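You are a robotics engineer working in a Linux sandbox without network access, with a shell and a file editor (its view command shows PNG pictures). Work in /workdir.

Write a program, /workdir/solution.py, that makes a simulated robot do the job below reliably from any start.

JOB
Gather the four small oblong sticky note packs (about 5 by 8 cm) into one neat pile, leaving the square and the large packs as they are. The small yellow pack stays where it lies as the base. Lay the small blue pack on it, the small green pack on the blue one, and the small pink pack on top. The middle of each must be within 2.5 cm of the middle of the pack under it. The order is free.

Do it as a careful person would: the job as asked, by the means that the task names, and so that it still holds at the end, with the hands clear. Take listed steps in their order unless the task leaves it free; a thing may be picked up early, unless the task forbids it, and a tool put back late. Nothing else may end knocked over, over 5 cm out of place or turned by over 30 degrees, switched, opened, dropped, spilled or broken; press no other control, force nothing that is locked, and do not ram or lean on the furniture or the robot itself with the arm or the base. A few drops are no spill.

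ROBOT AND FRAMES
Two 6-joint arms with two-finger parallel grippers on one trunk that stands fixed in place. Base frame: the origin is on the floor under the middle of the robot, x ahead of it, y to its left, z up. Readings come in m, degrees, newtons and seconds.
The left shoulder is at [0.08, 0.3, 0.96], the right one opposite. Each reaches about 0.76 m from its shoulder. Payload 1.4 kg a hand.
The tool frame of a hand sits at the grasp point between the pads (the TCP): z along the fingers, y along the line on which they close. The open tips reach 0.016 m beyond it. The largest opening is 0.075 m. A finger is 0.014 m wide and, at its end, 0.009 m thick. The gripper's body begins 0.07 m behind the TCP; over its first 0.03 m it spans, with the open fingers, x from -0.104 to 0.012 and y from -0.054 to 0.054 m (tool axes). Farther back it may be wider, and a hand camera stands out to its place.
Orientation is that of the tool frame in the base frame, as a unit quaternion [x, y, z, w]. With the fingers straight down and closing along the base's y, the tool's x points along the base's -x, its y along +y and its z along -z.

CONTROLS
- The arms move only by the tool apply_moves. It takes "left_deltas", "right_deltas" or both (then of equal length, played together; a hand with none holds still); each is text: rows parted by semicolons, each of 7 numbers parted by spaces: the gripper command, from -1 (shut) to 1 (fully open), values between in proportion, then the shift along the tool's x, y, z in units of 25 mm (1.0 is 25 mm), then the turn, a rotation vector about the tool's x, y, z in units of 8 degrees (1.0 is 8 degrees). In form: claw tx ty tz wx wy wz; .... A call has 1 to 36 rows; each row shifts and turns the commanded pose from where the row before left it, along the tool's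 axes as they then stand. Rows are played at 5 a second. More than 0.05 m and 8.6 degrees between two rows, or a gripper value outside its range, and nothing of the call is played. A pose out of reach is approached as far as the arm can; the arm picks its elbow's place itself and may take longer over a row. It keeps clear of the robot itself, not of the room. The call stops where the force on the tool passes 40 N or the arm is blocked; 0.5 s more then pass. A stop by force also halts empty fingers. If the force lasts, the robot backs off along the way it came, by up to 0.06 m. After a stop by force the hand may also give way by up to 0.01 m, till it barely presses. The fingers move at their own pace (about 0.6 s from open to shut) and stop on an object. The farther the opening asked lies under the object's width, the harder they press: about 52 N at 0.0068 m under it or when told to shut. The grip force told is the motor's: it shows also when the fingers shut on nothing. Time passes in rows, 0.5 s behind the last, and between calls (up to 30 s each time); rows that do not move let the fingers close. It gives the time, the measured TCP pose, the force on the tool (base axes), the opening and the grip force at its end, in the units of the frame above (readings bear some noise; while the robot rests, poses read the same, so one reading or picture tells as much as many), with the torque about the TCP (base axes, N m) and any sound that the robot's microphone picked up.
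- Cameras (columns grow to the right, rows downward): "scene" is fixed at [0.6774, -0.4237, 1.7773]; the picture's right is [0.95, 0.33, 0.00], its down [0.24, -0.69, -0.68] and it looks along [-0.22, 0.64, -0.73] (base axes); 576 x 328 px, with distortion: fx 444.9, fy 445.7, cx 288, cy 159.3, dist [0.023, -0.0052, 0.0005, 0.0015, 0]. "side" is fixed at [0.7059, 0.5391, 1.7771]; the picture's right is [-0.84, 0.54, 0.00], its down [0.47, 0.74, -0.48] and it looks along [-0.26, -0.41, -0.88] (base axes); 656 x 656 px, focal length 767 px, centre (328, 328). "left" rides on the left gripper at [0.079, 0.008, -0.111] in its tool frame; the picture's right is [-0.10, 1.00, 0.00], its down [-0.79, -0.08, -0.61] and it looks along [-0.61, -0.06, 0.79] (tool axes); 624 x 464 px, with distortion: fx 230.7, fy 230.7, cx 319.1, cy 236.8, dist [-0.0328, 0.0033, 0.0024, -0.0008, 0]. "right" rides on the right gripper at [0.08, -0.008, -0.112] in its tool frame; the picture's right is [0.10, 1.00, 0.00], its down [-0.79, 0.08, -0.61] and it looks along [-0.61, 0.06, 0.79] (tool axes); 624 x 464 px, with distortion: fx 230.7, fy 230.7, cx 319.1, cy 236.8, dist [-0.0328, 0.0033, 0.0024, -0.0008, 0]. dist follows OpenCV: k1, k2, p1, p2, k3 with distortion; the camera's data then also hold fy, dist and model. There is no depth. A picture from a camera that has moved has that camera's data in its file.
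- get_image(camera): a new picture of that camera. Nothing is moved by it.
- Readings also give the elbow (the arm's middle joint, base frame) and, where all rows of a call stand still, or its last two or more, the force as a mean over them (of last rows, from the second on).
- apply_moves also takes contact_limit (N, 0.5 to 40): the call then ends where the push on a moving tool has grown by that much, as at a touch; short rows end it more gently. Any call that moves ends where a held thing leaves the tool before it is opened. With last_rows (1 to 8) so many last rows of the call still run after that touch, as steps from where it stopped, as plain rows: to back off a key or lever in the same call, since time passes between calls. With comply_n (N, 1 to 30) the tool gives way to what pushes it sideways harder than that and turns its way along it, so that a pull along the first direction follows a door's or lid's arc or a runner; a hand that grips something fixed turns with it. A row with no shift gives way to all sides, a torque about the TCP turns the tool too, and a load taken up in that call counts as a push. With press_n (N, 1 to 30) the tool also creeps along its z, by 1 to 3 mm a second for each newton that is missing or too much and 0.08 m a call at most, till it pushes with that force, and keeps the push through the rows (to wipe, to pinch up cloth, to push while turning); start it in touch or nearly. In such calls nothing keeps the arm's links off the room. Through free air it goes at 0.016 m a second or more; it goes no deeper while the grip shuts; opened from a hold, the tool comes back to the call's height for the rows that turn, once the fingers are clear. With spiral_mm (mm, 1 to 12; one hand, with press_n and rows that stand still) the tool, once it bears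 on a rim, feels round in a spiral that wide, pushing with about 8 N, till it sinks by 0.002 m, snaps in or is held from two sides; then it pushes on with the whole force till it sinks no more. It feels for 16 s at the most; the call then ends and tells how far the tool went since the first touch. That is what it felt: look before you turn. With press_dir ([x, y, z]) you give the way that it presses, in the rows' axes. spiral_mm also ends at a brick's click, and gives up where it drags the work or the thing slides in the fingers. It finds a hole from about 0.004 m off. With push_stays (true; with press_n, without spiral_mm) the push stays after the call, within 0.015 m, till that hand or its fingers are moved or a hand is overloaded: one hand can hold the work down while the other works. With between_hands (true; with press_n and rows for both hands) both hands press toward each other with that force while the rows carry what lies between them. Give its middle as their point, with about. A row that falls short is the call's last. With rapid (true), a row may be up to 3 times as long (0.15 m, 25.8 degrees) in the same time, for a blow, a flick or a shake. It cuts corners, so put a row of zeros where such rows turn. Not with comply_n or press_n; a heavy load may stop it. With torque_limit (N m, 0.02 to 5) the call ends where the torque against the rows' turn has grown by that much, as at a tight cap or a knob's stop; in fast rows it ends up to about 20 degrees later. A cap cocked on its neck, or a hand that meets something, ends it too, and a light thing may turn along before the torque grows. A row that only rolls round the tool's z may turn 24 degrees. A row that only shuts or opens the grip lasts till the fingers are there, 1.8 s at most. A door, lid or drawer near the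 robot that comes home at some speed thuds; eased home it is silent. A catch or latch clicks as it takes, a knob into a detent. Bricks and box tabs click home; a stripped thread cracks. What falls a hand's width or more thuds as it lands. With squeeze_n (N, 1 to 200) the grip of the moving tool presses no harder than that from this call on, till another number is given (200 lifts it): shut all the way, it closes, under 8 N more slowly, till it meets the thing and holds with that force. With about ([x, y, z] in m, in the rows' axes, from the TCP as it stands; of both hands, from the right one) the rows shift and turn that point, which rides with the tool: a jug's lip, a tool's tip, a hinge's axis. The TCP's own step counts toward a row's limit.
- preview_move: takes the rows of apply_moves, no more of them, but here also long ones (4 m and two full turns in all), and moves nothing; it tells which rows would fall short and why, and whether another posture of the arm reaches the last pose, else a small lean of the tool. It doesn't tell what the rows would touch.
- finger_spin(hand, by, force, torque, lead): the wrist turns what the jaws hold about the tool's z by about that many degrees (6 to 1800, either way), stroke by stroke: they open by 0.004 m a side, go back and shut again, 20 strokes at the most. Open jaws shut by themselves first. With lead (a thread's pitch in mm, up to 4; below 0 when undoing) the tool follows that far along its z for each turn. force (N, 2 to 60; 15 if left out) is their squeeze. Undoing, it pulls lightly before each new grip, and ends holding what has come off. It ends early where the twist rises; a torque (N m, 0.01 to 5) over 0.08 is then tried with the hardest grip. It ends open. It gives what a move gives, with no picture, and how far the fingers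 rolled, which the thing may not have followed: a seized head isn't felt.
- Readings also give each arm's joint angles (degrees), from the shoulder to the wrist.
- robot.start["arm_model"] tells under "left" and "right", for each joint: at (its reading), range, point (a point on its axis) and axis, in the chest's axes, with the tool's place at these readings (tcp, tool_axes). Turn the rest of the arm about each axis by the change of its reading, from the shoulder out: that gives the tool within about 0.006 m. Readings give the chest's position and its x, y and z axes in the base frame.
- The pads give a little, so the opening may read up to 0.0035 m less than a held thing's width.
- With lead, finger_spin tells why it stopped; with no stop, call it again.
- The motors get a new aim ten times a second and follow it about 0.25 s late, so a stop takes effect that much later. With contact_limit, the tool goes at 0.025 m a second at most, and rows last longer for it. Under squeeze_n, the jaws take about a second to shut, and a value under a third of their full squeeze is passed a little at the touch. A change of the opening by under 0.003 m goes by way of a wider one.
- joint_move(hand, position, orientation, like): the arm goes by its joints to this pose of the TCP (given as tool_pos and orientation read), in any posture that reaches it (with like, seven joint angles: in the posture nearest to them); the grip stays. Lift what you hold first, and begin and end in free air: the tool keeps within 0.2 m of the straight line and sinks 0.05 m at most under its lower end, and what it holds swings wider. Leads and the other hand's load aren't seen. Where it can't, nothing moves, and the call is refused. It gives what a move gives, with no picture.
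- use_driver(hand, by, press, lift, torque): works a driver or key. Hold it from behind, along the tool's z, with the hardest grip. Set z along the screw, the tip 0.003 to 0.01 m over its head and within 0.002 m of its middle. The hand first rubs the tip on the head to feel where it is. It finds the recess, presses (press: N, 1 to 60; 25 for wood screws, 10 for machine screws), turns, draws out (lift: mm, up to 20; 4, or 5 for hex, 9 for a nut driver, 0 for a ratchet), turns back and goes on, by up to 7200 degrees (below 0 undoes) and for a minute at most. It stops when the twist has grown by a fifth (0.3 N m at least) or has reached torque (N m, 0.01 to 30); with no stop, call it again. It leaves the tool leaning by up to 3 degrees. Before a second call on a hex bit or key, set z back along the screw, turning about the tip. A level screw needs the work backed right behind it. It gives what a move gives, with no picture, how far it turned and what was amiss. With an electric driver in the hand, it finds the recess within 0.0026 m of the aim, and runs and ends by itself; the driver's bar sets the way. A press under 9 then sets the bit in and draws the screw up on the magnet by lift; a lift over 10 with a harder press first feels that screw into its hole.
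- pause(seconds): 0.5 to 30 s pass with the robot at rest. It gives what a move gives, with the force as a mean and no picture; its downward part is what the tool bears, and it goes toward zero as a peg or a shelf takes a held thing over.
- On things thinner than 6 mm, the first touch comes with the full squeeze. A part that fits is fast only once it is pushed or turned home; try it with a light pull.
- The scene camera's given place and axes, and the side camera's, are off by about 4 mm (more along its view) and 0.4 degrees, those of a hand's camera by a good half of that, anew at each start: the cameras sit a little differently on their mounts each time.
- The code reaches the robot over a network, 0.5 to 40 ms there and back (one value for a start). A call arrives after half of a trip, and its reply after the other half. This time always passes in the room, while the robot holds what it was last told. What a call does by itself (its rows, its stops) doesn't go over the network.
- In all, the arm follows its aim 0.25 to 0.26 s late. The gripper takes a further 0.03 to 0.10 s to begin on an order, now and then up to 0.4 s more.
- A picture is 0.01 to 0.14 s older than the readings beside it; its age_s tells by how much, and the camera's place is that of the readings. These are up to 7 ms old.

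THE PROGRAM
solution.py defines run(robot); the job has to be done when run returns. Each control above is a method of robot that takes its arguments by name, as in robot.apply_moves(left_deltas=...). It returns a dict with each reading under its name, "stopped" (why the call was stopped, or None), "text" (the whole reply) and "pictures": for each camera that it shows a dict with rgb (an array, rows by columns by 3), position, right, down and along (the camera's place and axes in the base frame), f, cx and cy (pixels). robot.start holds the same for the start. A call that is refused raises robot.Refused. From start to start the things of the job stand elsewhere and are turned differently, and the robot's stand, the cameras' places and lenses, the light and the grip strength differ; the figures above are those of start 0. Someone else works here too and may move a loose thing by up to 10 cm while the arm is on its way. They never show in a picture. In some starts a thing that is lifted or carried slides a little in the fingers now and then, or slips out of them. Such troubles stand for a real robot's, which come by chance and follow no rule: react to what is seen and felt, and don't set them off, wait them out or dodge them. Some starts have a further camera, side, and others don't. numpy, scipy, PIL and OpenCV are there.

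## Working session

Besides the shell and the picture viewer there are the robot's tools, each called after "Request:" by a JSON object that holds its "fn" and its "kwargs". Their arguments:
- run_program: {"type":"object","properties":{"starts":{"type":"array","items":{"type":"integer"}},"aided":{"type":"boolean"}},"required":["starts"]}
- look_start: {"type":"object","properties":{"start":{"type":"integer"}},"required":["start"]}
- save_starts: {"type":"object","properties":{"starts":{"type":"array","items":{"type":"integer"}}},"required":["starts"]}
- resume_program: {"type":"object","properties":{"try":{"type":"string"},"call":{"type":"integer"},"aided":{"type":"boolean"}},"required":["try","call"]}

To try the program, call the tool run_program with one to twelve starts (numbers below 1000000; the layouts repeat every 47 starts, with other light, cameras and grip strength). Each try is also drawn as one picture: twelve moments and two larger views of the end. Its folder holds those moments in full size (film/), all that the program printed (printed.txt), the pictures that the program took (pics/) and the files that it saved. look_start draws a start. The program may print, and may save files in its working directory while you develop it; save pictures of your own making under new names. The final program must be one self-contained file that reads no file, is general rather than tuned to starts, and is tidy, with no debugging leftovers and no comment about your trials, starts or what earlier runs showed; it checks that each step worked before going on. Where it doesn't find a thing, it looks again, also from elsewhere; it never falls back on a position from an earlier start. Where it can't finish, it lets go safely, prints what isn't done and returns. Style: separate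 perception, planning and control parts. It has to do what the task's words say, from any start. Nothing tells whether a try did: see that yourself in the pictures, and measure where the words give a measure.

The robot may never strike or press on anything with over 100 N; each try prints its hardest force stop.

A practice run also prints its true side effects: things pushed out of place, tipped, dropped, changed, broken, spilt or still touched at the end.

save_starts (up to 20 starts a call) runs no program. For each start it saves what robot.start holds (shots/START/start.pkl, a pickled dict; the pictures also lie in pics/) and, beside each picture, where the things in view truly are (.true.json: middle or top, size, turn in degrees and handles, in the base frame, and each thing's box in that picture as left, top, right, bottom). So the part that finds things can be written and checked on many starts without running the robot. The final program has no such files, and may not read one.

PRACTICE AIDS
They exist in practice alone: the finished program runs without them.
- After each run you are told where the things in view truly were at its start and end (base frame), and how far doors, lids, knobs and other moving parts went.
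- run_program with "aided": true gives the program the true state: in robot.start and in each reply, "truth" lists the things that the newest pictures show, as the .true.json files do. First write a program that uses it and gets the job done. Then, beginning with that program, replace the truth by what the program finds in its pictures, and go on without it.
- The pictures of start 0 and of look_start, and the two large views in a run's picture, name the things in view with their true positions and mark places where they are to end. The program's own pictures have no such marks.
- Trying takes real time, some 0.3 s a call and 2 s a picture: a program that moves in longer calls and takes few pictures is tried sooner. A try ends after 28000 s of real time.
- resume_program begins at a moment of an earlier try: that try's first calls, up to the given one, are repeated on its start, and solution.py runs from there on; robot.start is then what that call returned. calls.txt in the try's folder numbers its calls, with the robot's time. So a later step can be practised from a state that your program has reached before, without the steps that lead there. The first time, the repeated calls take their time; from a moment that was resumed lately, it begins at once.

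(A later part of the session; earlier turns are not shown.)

```bash
cd /workdir; cat src/c_scene.py src/d_eyes.py
```

```text
# ---------------------------------------------------------------------------
# Perception: the hand in its own picture, and the map of the shelf
# ---------------------------------------------------------------------------

# Two edges of a finger in tool axes, with y counted outward from its pad.
FINGER_EDGES = (np.array([[-6.3, 0, 14], [-14.8, 0, 4], [-27.2, 0, -15], [-40.6, 0, -35]]) / 1000,
                np.array([[7, 2.4, 12], [7, 5, -6], [7, 14.9, -35]]) / 1000)
FINGER_HULL = np.array([[8, -2, 19], [8, 5, 19], [-9, -2, 19], [-18, -2, 4], [-60, -2, -55],
                        [9, 30, -55], [9, -2, -55]]) / 1000

HAND_ERROR = np.array([0.006] * 3 + [np.radians(3.0)] * 3)    # true pose against the reading
HAND_DRIFT = np.array([0.004] * 3 + [np.radians(1.5)] * 3)    # its change from look to look


def on_fingers(shape, pose, gap):
    """A shape placed on each of the two fingers, in the base frame."""
    return [pose.apply((shape + [0, gap / 2, 0]) * [1, side, 1]) for side in (-1, 1)]


def mount_error(shots):
    """How far the hand camera sits from its given place, in tool axes.

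    Found by laying the fingers' known edges on the pictures: (view, pose, gap) each.
    """
    edges = []
    for view, pose, gap in shots:
        grey = cv2.GaussianBlur(np.sqrt(view.rgb.mean(2)), (0, 0), 0.8)
        lines = [line for edge in FINGER_EDGES for line in on_fingers(edge, pose, gap)]
        share = (np.arange(6)[:, None] + 0.5) / 6
        pieces = [(a, b) for line in lines for a, b in zip(line, line[1:])]
        points = np.concatenate([a + share * (b - a) for a, b in pieces])
        along = np.repeat([view.project(b) - view.project(a) for a, b in pieces], 6, axis=0)
        edges.append((points, along / np.linalg.norm(along, axis=1, keepdims=True),
                      cv2.Sobel(grey, -1, 1, 0) / 8, cv2.Sobel(grey, -1, 0, 1) / 8))
    best = np.zeros(3)
    for step, count in ((0.0012, 6), (0.0003, 4)):
        line = np.arange(-count, count + 1) * step
        shifts = best + np.stack(np.meshgrid(line, line, line), -1).reshape(-1, 3)
        score = np.zeros(len(shifts))
        for (view, pose, _), (points, along, across, down) in zip(shots, edges):
            pixels = view.project(points - (shifts @ pose.axes.T)[:, None])
            slope = sample(across, pixels) * along[:, 1] - sample(down, pixels) * along[:, 0]
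            score += np.sqrt(np.abs(slope) + 0.002).mean(1)
        best = shifts[(score * (1 - 0.004 * ((shifts / 0.0025) ** 2).sum(1))).argmax()]
    return best


def candidates(view, height, colours=COLOURS):
    """Boxes of any size that fit the view's colour patches, with how clearly they do."""
    found = []
    for colour in colours:
        for box in patches(view, colour, height):
            fit([view], [box], (), [(box, freedom(0.01, yaw=0.3, size=0.01))], (4, 3, 2))
            if box.size[1] > box.size[0]:
                box.axes, box.size = box.axes @ rotation(UP * np.pi / 2), box.size[[1, 0, 2]]
            found.append((clearness(view, box) * filled(view, box), box))
    return sorted(found, key=lambda pair: -pair[0])


def smallness(box, scale=1.0, spread=0.005):
    """1 for a box with just the outline of a small pack, falling to 0 for others."""
    return np.exp(-0.5 * (((box.size[:2] * scale - PAPER[:2]) / spread) ** 2).sum())


def shelf_height(views, guess):
    """The height at which most colours show a patch with the size of a small pack."""
    heights = guess + np.arange(-0.2, 0.2, 0.004)
    votes = np.zeros(len(heights))
    for view in views:
        found = candidates(view, guess)
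        scales = (view.place[2] - heights) / (view.place[2] - guess)
        for colour in COLOURS:
            votes += [max([clear * smallness(box, scale, 0.004) for clear, box in found
                           if box.colour == colour], default=0) for scale in scales]
    return heights[votes.argmax()] if votes.max() > 0.5 else None


def overlap(first, second):
    """Share of the smaller of two outlines that the other covers."""
    shapes = [cv2.convexHull((box.points(CORNERS)[:, :2] * 1000).astype(np.float32))
              for box in (first, second)]
    return cv2.intersectConvexConvex(*shapes)[0] / min(cv2.contourArea(s) for s in shapes)


def lying_on(box, others):
    return [other for other in others
            if other.foot[2] > box.foot[2] + THICK / 3 and overlap(box, other) > 0.03]


def sort_out(views, height):
    """The small pack of each colour, as far as seen, and the other packs."""
    found = [pair for view in views for pair in candidates(view, height) if pair[0] > 0.4]
    small, others = {}, []
    for colour in COLOURS:
        rated = [(clear ** 2 * smallness(box), box) for clear, box in found if box.colour == colour]
        merit, box = max(rated, key=lambda pair: pair[0], default=(0, None))
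        if merit > 0.2:
            small[colour] = Box(colour, box.foot, box.axes, PAPER)
    for _, box in sorted(found, key=lambda pair: -pair[0] ** 2 * pair[1].size[:2].prod()):
        if all(overlap(box, known) < (0.3 if known.colour == box.colour else 0.7)
               for known in others + list(small.values())):
            others.append(box)
    return small, others


class Shelf:
    """The map: the shelf's height, the small packs, and the ground that other things take."""

    CELL, CELLS = 0.002, 500
    BLUR = 0.02          # a pack accounts for its colour less and less up to this distance

    def __init__(self, height, packs, large, views):
        self.height, self.packs = height, packs
        self.corner = (np.mean([box.foot[:2] for box in packs.values()], axis=0)
                       - self.CELL * self.CELLS / 2)
        self.taken = self._coloured_ground(views)
        self.nearness = {colour: np.clip(1 - self._distance(grid) / self.BLUR, 0, 1)
                         for colour, grid in self.taken.items()}
        taken = np.max(list(self.taken.values()), axis=0)
        self.clearance = self._distance(taken) - self._distance(1 - taken)
        middles = self._cells(np.array([box.foot for box in large + list(packs.values())]))
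        safe = np.zeros((self.CELLS, self.CELLS), np.uint8)
        cv2.fillConvexPoly(safe, cv2.convexHull(middles.round().astype(np.int32)), 1)
        self.brink = self._distance(safe)

    def _cells(self, points):
        return (points[..., :2] - self.corner) / self.CELL

    def _distance(self, grid):
        return np.minimum(cv2.distanceTransform(1 - grid, cv2.DIST_L2, 5) * self.CELL, 1.0)

    def _coloured_ground(self, views):
        """Per colour: the cells that show it, in all views, and hold no small pack."""
        line = np.arange(self.CELLS) * self.CELL
        ground = np.stack([*np.meshgrid(line + self.corner[0], line + self.corner[1]),
                           np.full((self.CELLS, self.CELLS), self.height + 0.007)], -1)
        shown = {colour: np.zeros(ground.shape[:2], bool) for colour in COLOURS}
        bare = np.zeros(ground.shape[:2], bool)
        for view in views:
            pixels, open_to_view = view.project(ground), view.free.copy()
            for box in self.packs.values():
                view.paint(open_to_view, box.points(CORNERS * [1.12, 1.18, 1.6] - 0.3 * UP), 0)
            seen = sample(open_to_view, pixels, cv2.INTER_NEAREST) > 0
            tints = {colour: sample(view.tint[colour], pixels) > 0.07 for colour in COLOURS}
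            bare |= seen & ~np.any(list(tints.values()), axis=0)
            for colour in COLOURS:
                shown[colour] |= seen & tints[colour]
        return {colour: cv2.morphologyEx((shown[colour] & ~bare).astype(np.uint8), cv2.MORPH_OPEN,
                                         np.ones((5, 5), np.uint8)) for colour in COLOURS}

    def backdrop(self, view):
        """Per colour: the pixels of a view at which large packs should show."""
        pixels = view.grid(4)
        cells = np.clip([self._cells(view.on_plane(pixels, self.height + rise))
                         for rise in (0, 0.007, 0.014)], -1, self.CELLS)
        return {colour: cv2.resize(cv2.dilate(
            sample(grid, cells, cv2.INTER_NEAREST).max(0).reshape(pixels.shape[:2]),
            np.ones((3, 3), np.uint8)), view.free.shape[::-1]) for colour, grid in self.taken.items()}

    def unexplained(self, view):
        """A function of camera places and axes: how much of the view's colour is on no pack."""
        pixels = view.grid(4).reshape(-1, 2)
        distance = np.linalg.norm(view.on_plane(pixels, self.height) - view.place, axis=1)
        area = (np.minimum(distance, 0.25) * 4 / view.focal[0]) ** 2 * (distance < 0.45)
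        rays = {}
        for colour in COLOURS:
            summed = np.cumsum(area * view.shows(pixels) * (sample(view.tint[colour], pixels) > 0.1))
            chosen = np.searchsorted(summed, np.arange(0.5e-4, summed[-1], 1e-4))
            if len(chosen):
                rays[colour] = view.rays(pixels[chosen])

        def amount(places, axes):
            total = 0
            for colour, local in rays.items():
                sights = places[:, None], local @ axes.transpose(0, 2, 1)
                near = [sample(self.nearness[colour], self._cells(landing(*sights, self.height + rise))
                               .clip(-1, self.CELLS)) for rise in (0.005, 0.015)]
                if box := self.packs.get(colour):
                    gap = box.gap_to(landing(*sights, box.top - 0.003))
                    near.append(np.clip(1 - gap / self.BLUR, 0, 1))
                total += 0.7 * (1 - np.max(near, axis=0)).sum(1)
            return total

        return amount

    def gap_to_large(self, points):
        return sample(self.clearance, self._cells(points))

    def gap(self, points, without=None):
        """Level distance from points to anything that stands higher than they are."""
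        gap = np.where(points[..., 2] < self.height + 2 * THICK, self.gap_to_large(points), 1.0)
        for box in self.besides(without):
            gap = np.where(points[..., 2] < box.top,
                           np.minimum(gap, box.gap_to(points) - 0.0015), gap)
        return gap

    def astray(self, points):
        """How far points lie outside the area between the packs, which is surely shelf."""
        return 1 - sample(1 - self.brink, self._cells(points))

    def besides(self, colour):
        return [box for box in self.packs.values() if box.colour != colour]

    def resting(self, places, yaws, supports, large):
        """The poses in which packs come to lie at level places; large packs are `large` high."""
        sole = np.array([[x, y, 0] for x in np.linspace(-0.034, 0.034, 7)
                         for y in np.linspace(-0.021, 0.021, 5)])
        turns = rotation(times(yaws, UP))
        points = places[:, None] + sole @ turns.transpose(0, 2, 1)
        ground = self.height + (self.gap_to_large(points) < 0) * large[:, None]
        for box in supports:
            top = box.foot[2] + THICK - (points - box.foot)[..., :2] @ box.axes[:2, 2]
            ground = np.where(box.gap_to(points) < 0, np.maximum(ground, top), ground)
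        steps = [0, -.07, .07, -.14, .14, -.21, .21, -.3, .3, -.42, .42]
        slopes = np.column_stack(combinations(steps, steps))
        heights = np.repeat(ground[:, :1], len(slopes), axis=1)
        uneven = np.ptp(ground, axis=1) > 0
        heights[uneven] = (ground[uneven, None] - slopes @ sole[:, :2].T).max(2)
        best = (heights + 0.001 * np.abs(slopes).sum(1)).argmin(1)
        lean = rotation(np.arctan(slopes[best]) @ [[0, -1, 0], [1, 0, 0]])
        return Pose(np.column_stack([places[:, :2], heights[np.arange(len(best)), best]]),
                    turns @ lean)


STRAYING = 0.14      # a pack is sought this far around the place where it was last seen
UNSURE = freedom(0.002, yaw=0.03)            # how well the map knows a pack that hasn't moved


class Eyes:
    """Keeps the map of the packs, and the hand's true place in it, up to date."""

    def __init__(self, robot, arm):
        self.robot, self.arm = robot, arm
        self.shelf = None
        self.mount = np.zeros(3)     # the camera's error on its mount, in tool axes
        self.held = None             # the pack between the fingers, in the tool frame
        self.seen = set()            # the colours that the last look confirmed
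        self.lost = {}               # packs that have left the place where they were last seen

    @property
    def carried(self):
        """The held pack, in the map."""
        return self.held.at(self.arm.pose.then(self.held.pose))

    def holding(self):
        """Whether a pack is between the fingers; one that has slipped out counts as lost."""
        if self.held is not None and self.arm.gap < 0.8 * WRAPPED[1]:
            self.lost[self.held.colour], self.held = self.carried, None
        return self.held is not None

    def hand_view(self):
        """A new picture from the hand, with its camera where the hand is believed to be."""
        arm = self.arm
        arm.settle()
        view = View(self.robot.get_image(camera=arm.side)["pictures"][arm.side])
        view.on_hand = arm.read_pose.inverse().then(Pose(view.place, view.axes))
        self._seat(view, arm.pose, arm.gap)
        return view

    def _seat(self, view, hand, gap):
        camera = hand.then(Pose(view.on_hand.place + self.mount, view.on_hand.axes))
        view.place, view.axes = camera.place, camera.axes
        view.free[:] = 1
        for hull in on_fingers(FINGER_HULL, hand, gap):
            view.paint(view.free, hull, 0)

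    def _hand_in(self, view):
        on_hand = Pose(view.on_hand.place + self.mount, view.on_hand.axes)
        return Pose(view.place, view.axes).then(on_hand.inverse())

    def chart(self, shots, height, rough):
        """Make the map from (view, hand pose, gap) shots, given roughly placed packs."""
        if self.shelf is None:
            self.mount = mount_error(shots)
        for shot in shots:
            self._seat(*shot)
        views = [view for view, _, _ in shots]
        read = np.array([view.place for view in views])
        for index, view in enumerate(views):
            if index:
                view.place = view.place + views[0].place - read[0]
            align(view, rough, HAND_ERROR * np.repeat([2 if index else 5, 1], 3), COARSE, 2400)
            fit([view], rough, [(view, 3 * HAND_ERROR)], (), (10, 8, 6, 4))
        error = (read - [view.place for view in views]).mean(0)
        height += error[2]
        for view in views:
            view.place = view.place + error
        for _ in range(2):
            packs, large = sort_out(views, height)
            height += fit(views, list(packs.values()) + large,
                          [(view, HAND_ERROR) for view in views],
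                          [(box, freedom(0.008, yaw=0.06)) for box in packs.values()]
                          + [(box, freedom(0.01, 0.005, 0, 0.1, 0.01, 0.008)) for box in large],
                          (8, 6, 4, 3, 2, 2), rise=0.01)
        packs = {colour: box for colour, box in packs.items() if self._sure(views, box)}
        large = [box for box in large if box.size[:2].min() > 0.06 and self._sure(views, box)]
        if len(packs) >= 2:
            self.shelf = Shelf(height, packs, large, views)
            self.arm.seen_at(self._hand_in(views[-1]))

    @staticmethod
    def _sure(views, box):
        marks = [agreement(view, box) for view in views]
        marks = [share for share, visible in marks if visible > 0.6]
        return len(marks) > 0 and np.mean(marks) > 0.6

    def look(self, moved=None):
        """Take a picture and follow the hand and the packs; `moved` was just handled."""
        view, shelf = self.hand_view(), self.shelf
        view.backdrop = shelf.backdrop(view)
        if self.holding():
            self._follow_held(view)
        believed = Pose(view.place, view.axes)
        steady = self._locate(view, believed, moved)
        if moved:
            self.lose(moved)
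        found = []
        for last in sorted(self.lost.values(), key=lambda box: box.foot[2]):
            found += self._find(view, last, steady)
        if found:
            steady = self._locate(view, believed, *[box.colour for box in found])
        for box in sorted(shelf.besides(None), key=lambda box: -box.foot[2]):
            if box in steady + found or self._agreement(view, box)[1] < 0.25:
                continue
            if lying_on(box, shelf.besides(None) + list(self.lost.values())):
                steady += self._follow_covered(view, box)
            elif again := self._find(view, box, steady):
                found += again
            elif self._absent(view, box):
                self.lose(box.colour)
        fit([view], steady + found, [(view, HAND_DRIFT)],
            [(box, UNSURE) for box in steady]
            + [(box, self._looseness(box)) for box in found], (8, 5, 4, 3, 2), shelf.besides(None))
        self.seen = {box.colour for box in steady + found if self._agreement(view, box)[0] > 0.4}
        self.arm.seen_at(self._hand_in(view))

    def lose(self, colour):
        if colour in self.shelf.packs:
            self.lost[colour] = self.shelf.packs.pop(colour)

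    def _agreement(self, view, box):
        return agreement(view, box, self.shelf.besides(box.colour))

    def _absent(self, view, box):
        """Whether a pack's colour is missing where the view should show it."""
        points = box.points(FINE.inner)[FINE.exposed(view, box, self.shelf.besides(None))]
        return len(points) >= 12 and sample(view.evidence(box.colour)[0],
                                           view.project(points)).mean() < -0.05

    def _locate(self, view, believed, *unsure):
        """Place the camera by the packs that lie where they did; returns those packs."""
        packs = self.shelf.besides(None)
        view.place, view.axes = believed.place, believed.axes
        steady = [box for box in packs
                  if box.colour not in unsure and self._agreement(view, box)[1] > 0.25]
        unexplained = self.shelf.unexplained(view)
        while True:
            align(view, steady, HAND_DRIFT * 1.3, FINE, 800, packs, unexplained)
            fit([view], steady, [(view, HAND_DRIFT)], (), (8, 6, 4, 3), packs)
            shares = [self._agreement(view, box)[0] for box in steady]
            if min(shares, default=1) > 0.45:
                break
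            del steady[np.argmin(shares)]
            view.place, view.axes = believed.place, believed.axes
        view.backdrop = self.shelf.backdrop(view)
        return steady

    def _follow_held(self, view):
        """Measure how the held pack sits between the fingers, and hide it from the view."""
        hand, close = self._hand_in(view), copy.copy(view)
        close.free = np.ones_like(view.free)
        close.tint = {colour: 1.4 * tint for colour, tint in view.tint.items()}   # it is in shade
        last = hand.then(self.held.pose)

        def slipped(draws):
            along, up, pitch = draws.T
            return last.then(Pose(np.column_stack([along, 0 * up, up]),
                                  rotation(times(pitch, np.array([0, 1, 0])))))

        box = search(close, self.held, slipped, np.array([0.008, 0.003, 0.1]), tries=800)
        fit([close], [box], (), [(box, freedom(0.003, 0.002, 0.04, 0.02))], (8, 6, 4, 3, 2))
        if agreement(close, box)[0] > 0.4:
            self.held = box.at(hand.inverse().then(box.pose))
        view.paint(view.free, box.points(CORNERS * [1.06, 1.08, 1.3] - 0.15 * UP), 0)

    def _follow_covered(self, view, last):
        """Measure anew a pack that was nudged under another; returns [] or [it]."""
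        others = self.shelf.besides(last.colour)

        def nudged(draws):
            return Pose(last.foot + draws * [1, 1, 0], rotation(times(draws[:, 2], UP)) @ last.axes)

        box = search(view, last, nudged, np.array([0.005, 0.005, 0.08]), lying_on(last, others),
                     tries=400)
        fit([view], [box], (), [(box, freedom(0.004, yaw=0.06))], (5, 4, 3, 2), others)
        if self._agreement(view, box)[0] < 0.6:
            return []
        self.shelf.packs[box.colour] = box
        return [box]

    def _find(self, view, last, steady):
        """Look for a pack near where it last was, and enter it in the map; returns [] or [it]."""
        shelf, colour = self.shelf, last.colour
        others = shelf.besides(colour)
        covers = [other for other in others if other.foot[2] > last.foot[2] + THICK / 2]
        supports = [other for other in others if other not in covers]

        def lying(draws):
            return shelf.resting(last.foot + draws[:, :3] * [1, 1, 0], last.yaw + draws[:, 2],
                                 supports, np.where(draws[:, 3] > 0.5, 2 * THICK, THICK))

        seeds = [[*(box.foot - last.foot)[:2], fold(box.yaw - last.yaw), 0]
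                 for box in patches(view, colour, shelf.height)
                 if np.hypot(*(box.foot - last.foot)[:2]) < STRAYING]
        box = search(view, last, lying, np.array([0.035, 0.035, 0.6, 1]), covers, seeds)
        view = copy.copy(view)
        fit([view], [box] + steady, [(view, HAND_DRIFT)], [(box, self._looseness(box))],
            (8, 6, 4, 3, 2), others)
        share, visible = self._agreement(view, box)
        moved = np.hypot(*(box.foot - last.foot)[:2])
        own = 1 - sample(view.backdrop[colour], view.project(box.points(FINE.inner))).mean()
        if share < 0.6 or min(visible, own) < (0.3 if moved < 0.025 else 0.5) or moved > STRAYING:
            return []
        shelf.packs[colour] = box
        self.lost.pop(colour, None)
        return [box]

    @staticmethod
    def _looseness(box):
        return freedom(0.015, 0.003, 0.06, 0.2) if box.lean > 0.03 else freedom(0.015, yaw=0.2)
```

```bash
cd /workdir; cat src/e_kin.py src/f_plan.py src/g_arm.py
```

```text
# ---------------------------------------------------------------------------
# Planning: what the arm can reach
# ---------------------------------------------------------------------------

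OPEN = 0.075
SPARE = 0.004                                # of the arm's length is never used
TIP = np.array([0.006, 0.0, 0.016])          # the fingers' lowest point when they lean


class Stance:
    """The hand: where its fingertips are, which way and how far it leans, how its jaws bank.

    These may be arrays, for many stances at once.
    """

    def __init__(self, tip, heading, tilt, bank=0.0):
        self.tip = np.array(tip, float)
        self.angles = np.broadcast_arrays(heading, tilt, bank)
        self.heading, self.tilt, self.bank = self.angles

    def __getitem__(self, index):
        return Stance(self.tip[index], *[angle[index] for angle in self.angles])

    @classmethod
    def of(cls, pose):
        _, jaws, fingers = pose.axes.T
        heading = np.arctan2(-jaws[0], jaws[1])
        ahead = direction(heading)
        tilt = np.arctan2(fingers @ ahead, fingers @ np.cross(jaws, ahead))
        return cls(pose.apply(TIP), heading, tilt, np.arcsin(jaws[2]))

    @property
    def pose(self):
        ahead, left = direction(self.heading), direction(self.heading + np.pi / 2)
        jaws = times(np.cos(self.bank), left) + times(np.sin(self.bank), UP)
        fingers = times(np.sin(self.tilt), ahead) + times(np.cos(self.tilt), np.cross(jaws, ahead))
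        axes = np.stack([np.cross(jaws, fingers), jaws, fingers], -1)
        return Pose(self.tip - axes @ TIP, axes)

    def shifted(self, offset):
        return Stance(self.tip + offset, *self.angles)

    def raised(self, height):
        return self.shifted(times(height, UP))

    def at_height(self, height):
        return self.raised(height - self.tip[..., 2])

    def toward(self, other, share):
        return Stance(self.tip + times(share, other.tip - self.tip),
                      *[own + share * (its - own) for own, its in zip(self.angles, other.angles)])

    def following(self, before, after):
        """The same stance toward a pack that has turned out to lie a little differently."""
        turn = fold(after.yaw - before.yaw)
        return Stance(after.foot + rotation(UP * turn) @ (self.tip - before.foot),
                      self.heading + turn, self.tilt)


class Reach:
    """Closed-form inverse kinematics of one arm, with its lengths from the robot's model."""

    def __init__(self, start, side):
        model = start["arm_model"][side]
        point, axis = np.array(model["point"]), np.array(model["axis"])
        tool_axes = np.array(model["tool_axes"]).T
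        self.origin = np.array(start["chest position"]) + [point[0, 0], point[0, 1], point[1, 2]]
        self.shoulder = np.linalg.norm((point[1] - point[0])[:2])
        upper, fore = point[3] - point[1], point[4] - point[3]
        self.upper, self.fore = np.linalg.norm(upper), np.linalg.norm(fore)
        wrist = point[5] + axis[5] * ((point[6] - point[5]) @ axis[5])
        self.link = np.linalg.norm(wrist - point[4])
        self.wrist = (wrist - model["tcp"]) @ tool_axes
        self.elbow_zero = np.radians(model["at"][3]) - np.arccos(
            upper @ fore / (self.upper * self.fore))
        self.pitch_limit = np.radians(model["range"][4][1] - 3)
        self.swing_limit = np.radians(model["range"][5][1] - 90 - 5)
        self.roll_limit = np.radians(model["range"][6][1] - 5)

    def bearing(self, place):
        return np.arctan2(place[..., 1] - self.origin[1], place[..., 0] - self.origin[0])

    def distance(self, place):
        return np.linalg.norm(place[..., :2] - self.origin[:2], axis=-1) - self.shoulder

    def place(self, bearing, distance, height):
        return (self.origin * [1, 1, 0] + times(distance + self.shoulder, direction(bearing))
                + UP * height)

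    def stretch(self, pose):
        """How much the elbow must swing for a move outward: 1 if square, more if straighter."""
        span = self.upper + self.fore - SPARE - self.room(pose)[0]
        return 1 / np.hypot(np.sin(self._bend(span)), 0.15)

    def _bend(self, span):
        return np.arccos(np.clip((span ** 2 - self.upper ** 2 - self.fore ** 2)
                                 / (2 * self.upper * self.fore), -1, 1))

    def room(self, pose):
        """What is left of the arm's length, and of the wrist's ranges (a radian as 0.1 m)."""
        wrist = pose.apply(self.wrist)
        out = direction(self.bearing(wrist))
        fingers = pose.axes[..., 2]
        swing = np.arcsin(np.cross(out, fingers)[..., 2])
        lean = np.arctan2((fingers * out).sum(-1), -fingers[..., 2])
        unrolled = -times(np.cos(lean), out) - times(np.sin(lean), UP)
        roll = np.arccos(np.clip((pose.axes[..., 0] * unrolled).sum(-1), -1, 1))
        ahead = self.distance(wrist) - self.link * np.sin(lean)
        above = wrist[..., 2] - self.origin[2] + self.link * np.cos(lean)
        span = np.hypot(ahead, above)
        bend = self._bend(span)
        shoulder = np.arctan2(ahead, above) - np.arctan2(
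            self.fore * np.sin(bend), self.upper + self.fore * np.cos(bend))
        pitch = np.pi - lean - shoulder - bend - self.elbow_zero
        angles = np.min([self.pitch_limit - np.abs(pitch), self.swing_limit - np.abs(swing),
                         self.roll_limit - roll], axis=0)
        return self.upper + self.fore - SPARE - span, 0.1 * angles


# ---------------------------------------------------------------------------
# Planning: grasps, placings and pushes
# ---------------------------------------------------------------------------

TILT = np.radians(44)        # a lean that reaches far and keeps the camera off the shelf
HOVER = 0.016                # fingertips this far up pass over a pack
GRIP_HEIGHT = 0.0015         # of the fingertips above a pack's underside
FINGER_WIDTH = 0.016         # where the leaning finger meets a pack
PUSHER = 0.011               # radius of the shut fingertips
RIM = np.array([[x, y, 0.3] for x in (-.52, -.26, 0, .26, .52) for y in (-.53, 0, .53)
                if abs(x) > 0.5 or y])


def hand_gap(shelf, stance, opening, without):
    """The least level distance from the fingers and the camera to the things on the shelf."""
    pose = stance.pose
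    gaps = [shelf.gap(pose.apply([0.090, 0, -0.115]) - 0.010 * UP, without) - 0.025]
    for side in (-1, 1):
        for along, thick in ((0.016, 0.009), (0.004, 0.009), (-0.012, 0.011), (-0.030, 0.016)):
            point = pose.apply([0.006, 0, along]) + times(
                side * (opening + thick) / 2, pose.axes[..., 1])
            gaps.append(shelf.gap(point - 0.003 * UP, without) - thick / 2 - 0.003)
    return np.min(gaps, axis=0)


def plan_place(arm, held, foot, yaw):
    """The stance that lays a held pack (tool frame) at `foot`, as near to `yaw` as it can.

    Returns the stance and its cost.
    """
    level = np.clip(np.arctan2(-held.axes[0, 2], -held.axes[2, 2]), 0.4, 0.87)
    turn, extra = combinations(np.radians(np.arange(-90, 90.1, 2)), np.radians([0, 3, 6, 9]))
    stances = Stance(np.zeros((len(turn), 3)), arm.reach.bearing(foot) + turn,
                     np.minimum(level + extra, np.radians(53)))
    pose = stances.pose
    lowest = np.min([pose.apply(corner)[:, 2] for corner in held.points(CORNERS)], axis=0)
    stances = stances.shifted(foot - pose.apply(held.foot) * [1, 1, 0]).at_height(
        foot[2] - np.minimum(lowest, 0))
    room = arm.slack(stances.raised(HOVER))
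    cost = (np.abs(fold(stances.heading - yaw)) + 8 * extra
            + 150 * np.maximum(0.007 - room, 0) + 250 * np.maximum(-room, 0))
    return stances[cost.argmin()], cost.min()


def held_as(box, stance):
    """Where a pack comes to sit in the tool frame when the jaws shut on it and square it."""
    turn = rotation(UP * fold(stance.heading - box.yaw))
    held = stance.pose.inverse().then(Pose(box.foot, turn @ box.axes))
    return box.at(Pose(held.place * [1, 0, 1], held.axes))


def plan_grasp(arm, shelf, box, foot, yaw, caution):
    """The stance and opening for taking a pack across its width, or None.

    The pack is to be laid at `foot`; `caution` (0 to 3) widens the margins.
    """
    tilts, offsets = np.radians([32, 38, 44, 48]), np.array([0, 0.008, 0.016, 0.024])
    end, skew, opening, tilt, offset = combinations(
        [-np.pi, 0, np.pi], np.radians(np.arange(-22, 22.1, 2)), [OPEN, 0.067], tilts, offsets)
    bearing = arm.reach.bearing(box.foot)
    heading = bearing + fold(box.yaw - bearing) + end + skew
    axis = times(np.sign(direction(heading) @ box.axes[:, 0]), box.axes[:, 0])
    stances = Stance(box.foot - times(offset, axis), heading, tilt).raised(
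        GRIP_HEIGHT - abs(box.axes[2, 1]) * box.size[1] / 2)
    stances = stances.at_height(np.maximum(stances.tip[:, 2], shelf.height + GRIP_HEIGHT))
    inside = (opening - WRAPPED[1] / np.cos(skew) - FINGER_WIDTH * np.abs(np.tan(skew))) / 2
    play = np.minimum(inside, hand_gap(shelf, stances, opening, box.colour))
    room = np.minimum(arm.slack(stances), arm.slack(stances.raised(HOVER)))
    onward = np.array([[plan_place(arm, held_as(box.flat_at(0), Stance(
        box.flat_at(GRIP_HEIGHT).foot - back * direction(box.yaw), box.yaw, lean)), foot, yaw)[1]
        for back in offsets] for lean in tilts])
    cost = (150 * np.maximum(0.010 - play, 0) + 60 * np.maximum(0.010 - room, 0)
            + 1.5 * np.abs(tilt - TILT) + 1200 * offset ** 2 + 0.2 * np.abs(heading - bearing)
            + np.tile(np.minimum(onward, 10).ravel(), len(skew) // onward.size))
    cost[(play < 0.0045 + 0.001 * caution) | (room < 0.002 + 0.002 * caution)] = np.inf
    best = cost.argmin()
    return (stances[best], opening[best]) if np.isfinite(cost[best]) else None


def slide(middle, yaw, pusher, way, gyration, friction):
    """One step of packs that yield to a round pusher; level vectors are complex numbers."""
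    axis = np.exp(1j * yaw)
    local, way = (pusher - middle) / axis, way / axis
    touch = (np.clip(local.real, -WRAPPED[0] / 2, WRAPPED[0] / 2)
             + 1j * np.clip(local.imag, -WRAPPED[1] / 2, WRAPPED[1] / 2))
    distance = np.abs(touch - local) + 1e-9
    normal = (touch - local) / distance + 1e-9
    sticking = way - 1j * touch * (touch.conj() * way).imag / (gyration ** 2 + np.abs(touch) ** 2)
    force = normal * np.exp(1j * np.clip(np.angle(sticking / normal), -friction, friction))
    spin = (touch.conj() * force).imag / gyration ** 2
    yielding = (normal.conj() * (force + 1j * touch * spin)).real
    amount = np.maximum(PUSHER - distance, 0) / np.maximum(yielding, 0.3)
    return middle + amount * force * axis, yaw + amount * spin


def spatial(level_vector, height):
    return np.stack([level_vector.real, level_vector.imag,
                     np.full(level_vector.shape, height)], -1)


def widest_headings(arm, bearing, height):
    """Per distance from the shoulder: how far a grasping hand can turn from straight out."""
    distances, turns = np.arange(0.3, 0.8, 0.005), np.radians(np.arange(0, 111, 3))
    distance, turn = combinations(distances, turns)
    room = np.min([arm.slack(Stance(arm.reach.place(bearing, distance, height + HOVER),
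                                    bearing + side * turn, TILT)) for side in (-1, 1)], axis=0)
    room = room.reshape(len(distances), -1) - 0.004
    return distances, np.where(room > 0, turns, 0).max(1) + 40 * np.minimum(room.max(1), 0)


def plan_push(arm, shelf, box, random, tries=1500, step=0.003, steps=26):
    """Start and end stance of a push along the shelf that makes a pack easier to grasp."""
    colour, height = box.colour, shelf.height
    bearing = arm.reach.bearing(box.foot)
    origin, axis = complex(*box.foot[:2]), np.exp(1j * box.yaw)
    around = random.uniform(-0.9, 0.9, (tries, 2)) * WRAPPED[:2] @ [1, 1j]
    around *= 1.01 / np.maximum(np.abs(around.real) * 2 / WRAPPED[0],
                                np.abs(around.imag) * 2 / WRAPPED[1]) * random.uniform(1, 1.3, tries)
    touch = (np.clip(around.real, -WRAPPED[0] / 2, WRAPPED[0] / 2)
             + 1j * np.clip(around.imag, -WRAPPED[1] / 2, WRAPPED[1] / 2))
    outward = (around - touch) / np.abs(around - touch)
    way = -outward * axis * np.exp(1j * random.uniform(-0.9, 0.9, tries))
    start = origin + touch * axis + outward * axis * PUSHER - way * 0.007 / np.abs(
        (way / outward / axis).real)
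    heading = arm.reach.bearing(spatial(start, height))
    gyration = np.array([0.040, 0.034, 0.048, 0.040])[:, None]
    friction = np.array([0.55, 0.75, 0.35, 0.55])[:, None]
    aside = 1j * way * np.array([0, 0.004, 0.004, -0.004])[:, None]
    middle, yaw = np.full((4, tries), origin), np.full((4, tries), box.yaw)
    rim = RIM[:, :2] * box.size[:2] @ [1, 1j]
    distances, widest = widest_headings(arm, bearing, height)
    tightest = min(0.006, shelf.gap(spatial(origin + rim * axis, height), colour).min() - 0.001)
    farthest = max(0.010, shelf.astray(box.foot) + 0.002)
    tilt = np.full(tries, TILT)
    tilt[arm.slack(Stance(spatial(start, height + HOVER), heading, tilt)) < 0.004] = np.radians(49)
    alive = arm.slack(Stance(spatial(start, height + HOVER), heading, tilt)) > 0.002
    best = (np.inf, None)
    for count in range(steps):
        stances = Stance(spatial(start + way * step * count, height), heading, tilt)
        middle, yaw = slide(middle, yaw, start + way * step * count + aside, way, gyration, friction)
        middles, axes = spatial(middle, height), np.exp(1j * yaw)[..., None]
        gap = shelf.gap(spatial(middle[..., None] + rim * axes, height), colour).min(-1)
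        alive &= ((gap > tightest) & (shelf.astray(middles) < farthest)).all(0)
        alive &= (hand_gap(shelf, stances, 0, colour) > 0.004) & (arm.slack(stances) > 0.002)
        skew = (np.abs(fold(yaw - arm.reach.bearing(middles)))
                - np.interp(arm.reach.distance(middles), distances, widest))
        beside = shelf.gap(spatial(middle[..., None] + np.array([0.040j, -0.040j]) * axes, height),
                           colour).min(-1)
        awkward = (np.maximum(skew - 0.1, 0) + 30 * np.maximum(0.018 - beside, 0)
                   + 20 * np.maximum(0.012 - gap, 0))
        cost = awkward.mean(0) + 2 * step * count + 0.3 * (tilt - TILT)
        cost[~alive | (np.abs(middle[0] - origin) < 0.005)] = np.inf
        index = cost.argmin()
        if cost[index] < best[0]:
            first = Stance(spatial(start[index], height), heading[index], tilt[index])
            after = box.at(Pose(middles[0, index], rotation(UP * yaw[0, index])))
            best = (cost[index], (first.raised(GRIP_HEIGHT), stances[index], after))
    return best[1]


def free_spot(arm, shelf, box):
    """The nearest place on the shelf with room to lay a pack down and take it up again."""
    line = np.arange(-0.25, 0.25, 0.01)
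    across, along = combinations(line, line)
    spots = spatial(complex(*box.foot[:2]) + across + 1j * along, shelf.height)
    cost = (np.hypot(across, along) + 20 * np.maximum(0.065 - shelf.gap(spots, box.colour), 0)
            + 50 * shelf.astray(spots) + 5 * np.maximum(arm.reach.distance(spots) - 0.56, 0))
    return spots[cost.argmin()]


def lookouts(arm, places, height, spread=1.0):
    """Three stances from which the hand's camera sees packs near the given places."""
    bearings, nearest = arm.reach.bearing(places), arm.reach.distance(places).min()
    middle, half = (bearings.max() + bearings.min()) / 2, np.radians(10) * spread
    distance = np.clip(nearest - 0.08, 0.33, 0.44)
    return [arm.within_reach(Stance(
        arm.reach.place(middle + side * half, distance + 0.02 * abs(side), height),
        middle + side * (half - np.radians(10)), np.radians(29)), 0.025) for side in (0, 1, -1)]


# ---------------------------------------------------------------------------
# Control: moving one arm
# ---------------------------------------------------------------------------

SAG = 0.005          # the soft arm hangs about this far under its command
FRICTION = 0.019     # and stays no higher than this over that place unless it bears on something
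STRETCHING = 0.07    # the most by which the elbow's stretch changes in a row


class Arm:
    """One arm, commanded in the frame of the map.

    `offset` and `twist` say how far the hand truly is from its reading, as last seen.
    """

    def __init__(self, robot, side):
        self.robot, self.side = robot, side
        self.reach = Reach(robot.start, side)
        self.reading = robot.start
        self.offset, self.twist = np.zeros(3), np.eye(3)
        self.opening, self.lag_in_touch = OPEN, FRICTION
        self._take_up()

    @property
    def read_pose(self):
        return Pose(self.reading[self.side + "_tool_pos"],
                    Rotation.from_quat(self.reading[self.side + "_orientation"]).as_matrix())

    @property
    def pose(self):
        return self._true(self.read_pose)

    @property
    def stance(self):
        return Stance.of(self.pose)

    @property
    def gap(self):
        return self.reading[self.side + "_finger_gap"]

    @property
    def lag(self):
        """How far the tool stays above its aim."""
        return self.read_pose.place[2] - self.aim.place[2]

    @property
    def bearing_on(self):
        return self.lag > self.lag_in_touch

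    def _true(self, pose):
        return Pose(pose.place + self.offset, self.twist @ pose.axes)

    def _as_read(self, pose):
        return Pose(pose.place - self.offset, self.twist.T @ pose.axes)

    def seen_at(self, pose):
        self.offset = pose.place - self.read_pose.place
        self.twist = pose.axes @ self.read_pose.axes.T

    def slack(self, stance):
        """Room left to the arm's nearest limit, in metres; negative if there is none."""
        pose = stance.pose
        read = self._as_read(pose)
        return np.min([*self.reach.room(read), *self.reach.room(Pose(read.place, pose.axes))], axis=0)

    def within_reach(self, stance, spare=0.0):
        """The stance, drawn back toward the shoulder as far as the arm's length demands."""
        for _ in range(4):
            lack = np.maximum(spare - self.reach.room(self._as_read(stance.pose))[0], 0)
            stance = stance.shifted(-times(lack, direction(self.reach.bearing(stance.tip))))
        return stance

    def move(self, *stances, step=0.02, turn=0.1):
        """Go through the stances, `step` metres or `turn` radians a row at the most.

        A hand strays from its reading while a nearly straight elbow swings, so rows are
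        shorter there. Returns False if the arm was stopped.
        """
        rows, last = [], Stance.of(self._true(self.aim))
        for stance in stances:
            way = self.within_reach(last.toward(stance, np.linspace(0, 1, 400)))
            stretch = self.reach.stretch(self._as_read(way.pose))
            pace = np.maximum(np.linalg.norm(np.diff(way.tip, axis=0), axis=1) / step,
                              np.linalg.norm(np.diff(way.angles), axis=0) / turn)
            effort = np.cumsum(pace * np.maximum(stretch[1:] / 2, 1)
                               + np.abs(np.diff(stretch)) / STRETCHING + 1e-9)
            marks = np.linspace(0, effort[-1], int(effort[-1]) + 2)[1:]
            for index in np.searchsorted(effort, marks):
                rows += self._rows_to(self._as_read(way[index + 1].pose))
            last = stance
        return self._play(rows)

    def lower(self, stance):
        """Ease down to a stance; returns by how much the fingertips stay above it."""
        command = stance.raised(0.011)
        going = self.move(stance.raised(HOVER), command, step=0.008)
        self.lag_in_touch = max(FRICTION, self.lag + 0.011)
        for _ in range(12):
            error = stance.tip - self.stance.tip
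            if not going or self.bearing_on or error[2] > -0.001:
                break
            command = command.shifted([*error[:2] / 2, max(error[2] - 0.001, -0.005)])
            going = self.move(command)
        return self.stance.tip[2] - stance.tip[2]

    def sweep(self, start, end):
        """Go level from one stance to another, with the fingertips kept at its height."""
        height = Stance.of(self._true(self.aim)).tip[2]
        length = np.linalg.norm(end.tip - start.tip)
        for gone in [*np.arange(0.005, length - 0.003, 0.012), length]:
            if not self.move(start.toward(end, gone / length).at_height(height), step=0.005):
                break
            height += 0.003 if self.bearing_on else start.tip[2] - self.stance.tip[2]

    def rise(self, height):
        """Lift the fingertips straight up to at least nearly this height."""
        command = self.stance.at_height(height)
        for _ in range(4):
            if self.stance.tip[2] > height - 0.008:
                break
            self.move(command, step=0.01)
            command = command.raised(0.006)

    def settle(self):
        """Wait until the soft joints have come to rest."""
        for _ in range(4):
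            before = self.read_pose.place
            self.reading = self.robot.pause(seconds=0.6)
            if np.linalg.norm(self.read_pose.place - before) < 0.001:
                break

    def set_opening(self, opening):
        self.opening = opening
        self._play([np.zeros(6)])

    def _rows_to(self, pose):
        turn = Rotation.from_matrix(self.aim.axes.T @ pose.axes).as_rotvec()
        count = int(max(np.linalg.norm(turn) / 0.14,
                        np.linalg.norm(pose.place - self.aim.place) / 0.045)) + 1
        rows, axes = [], self.aim.axes
        for _ in range(count):
            rows.append(np.concatenate([(pose.place - self.aim.place) @ axes / 0.025,
                                        np.degrees(turn) / 8]) / count)
            axes = axes @ rotation(turn / count)
        self.aim = pose
        return rows

    def _play(self, rows):
        claw, short = 2 * self.opening / OPEN - 1, False
        for first in range(0, len(rows), 36):
            text = "; ".join(" ".join(f"{value:.5f}" for value in (claw, *row))
                             for row in rows[first:first + 36])
            self.reading = self.robot.apply_moves(**{self.side + "_deltas": text})
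            short |= "out of reach" in self.reading["text"]
            if self.reading["stopped"]:
                break
        if short or self.reading["stopped"]:
            self._take_up()
        return not self.reading["stopped"]

    def _take_up(self):
        """Begin from the measured pose; `aim` is where the command should leave the tool."""
        self.aim = Pose(self.read_pose.place - SAG * UP, self.read_pose.axes)
```

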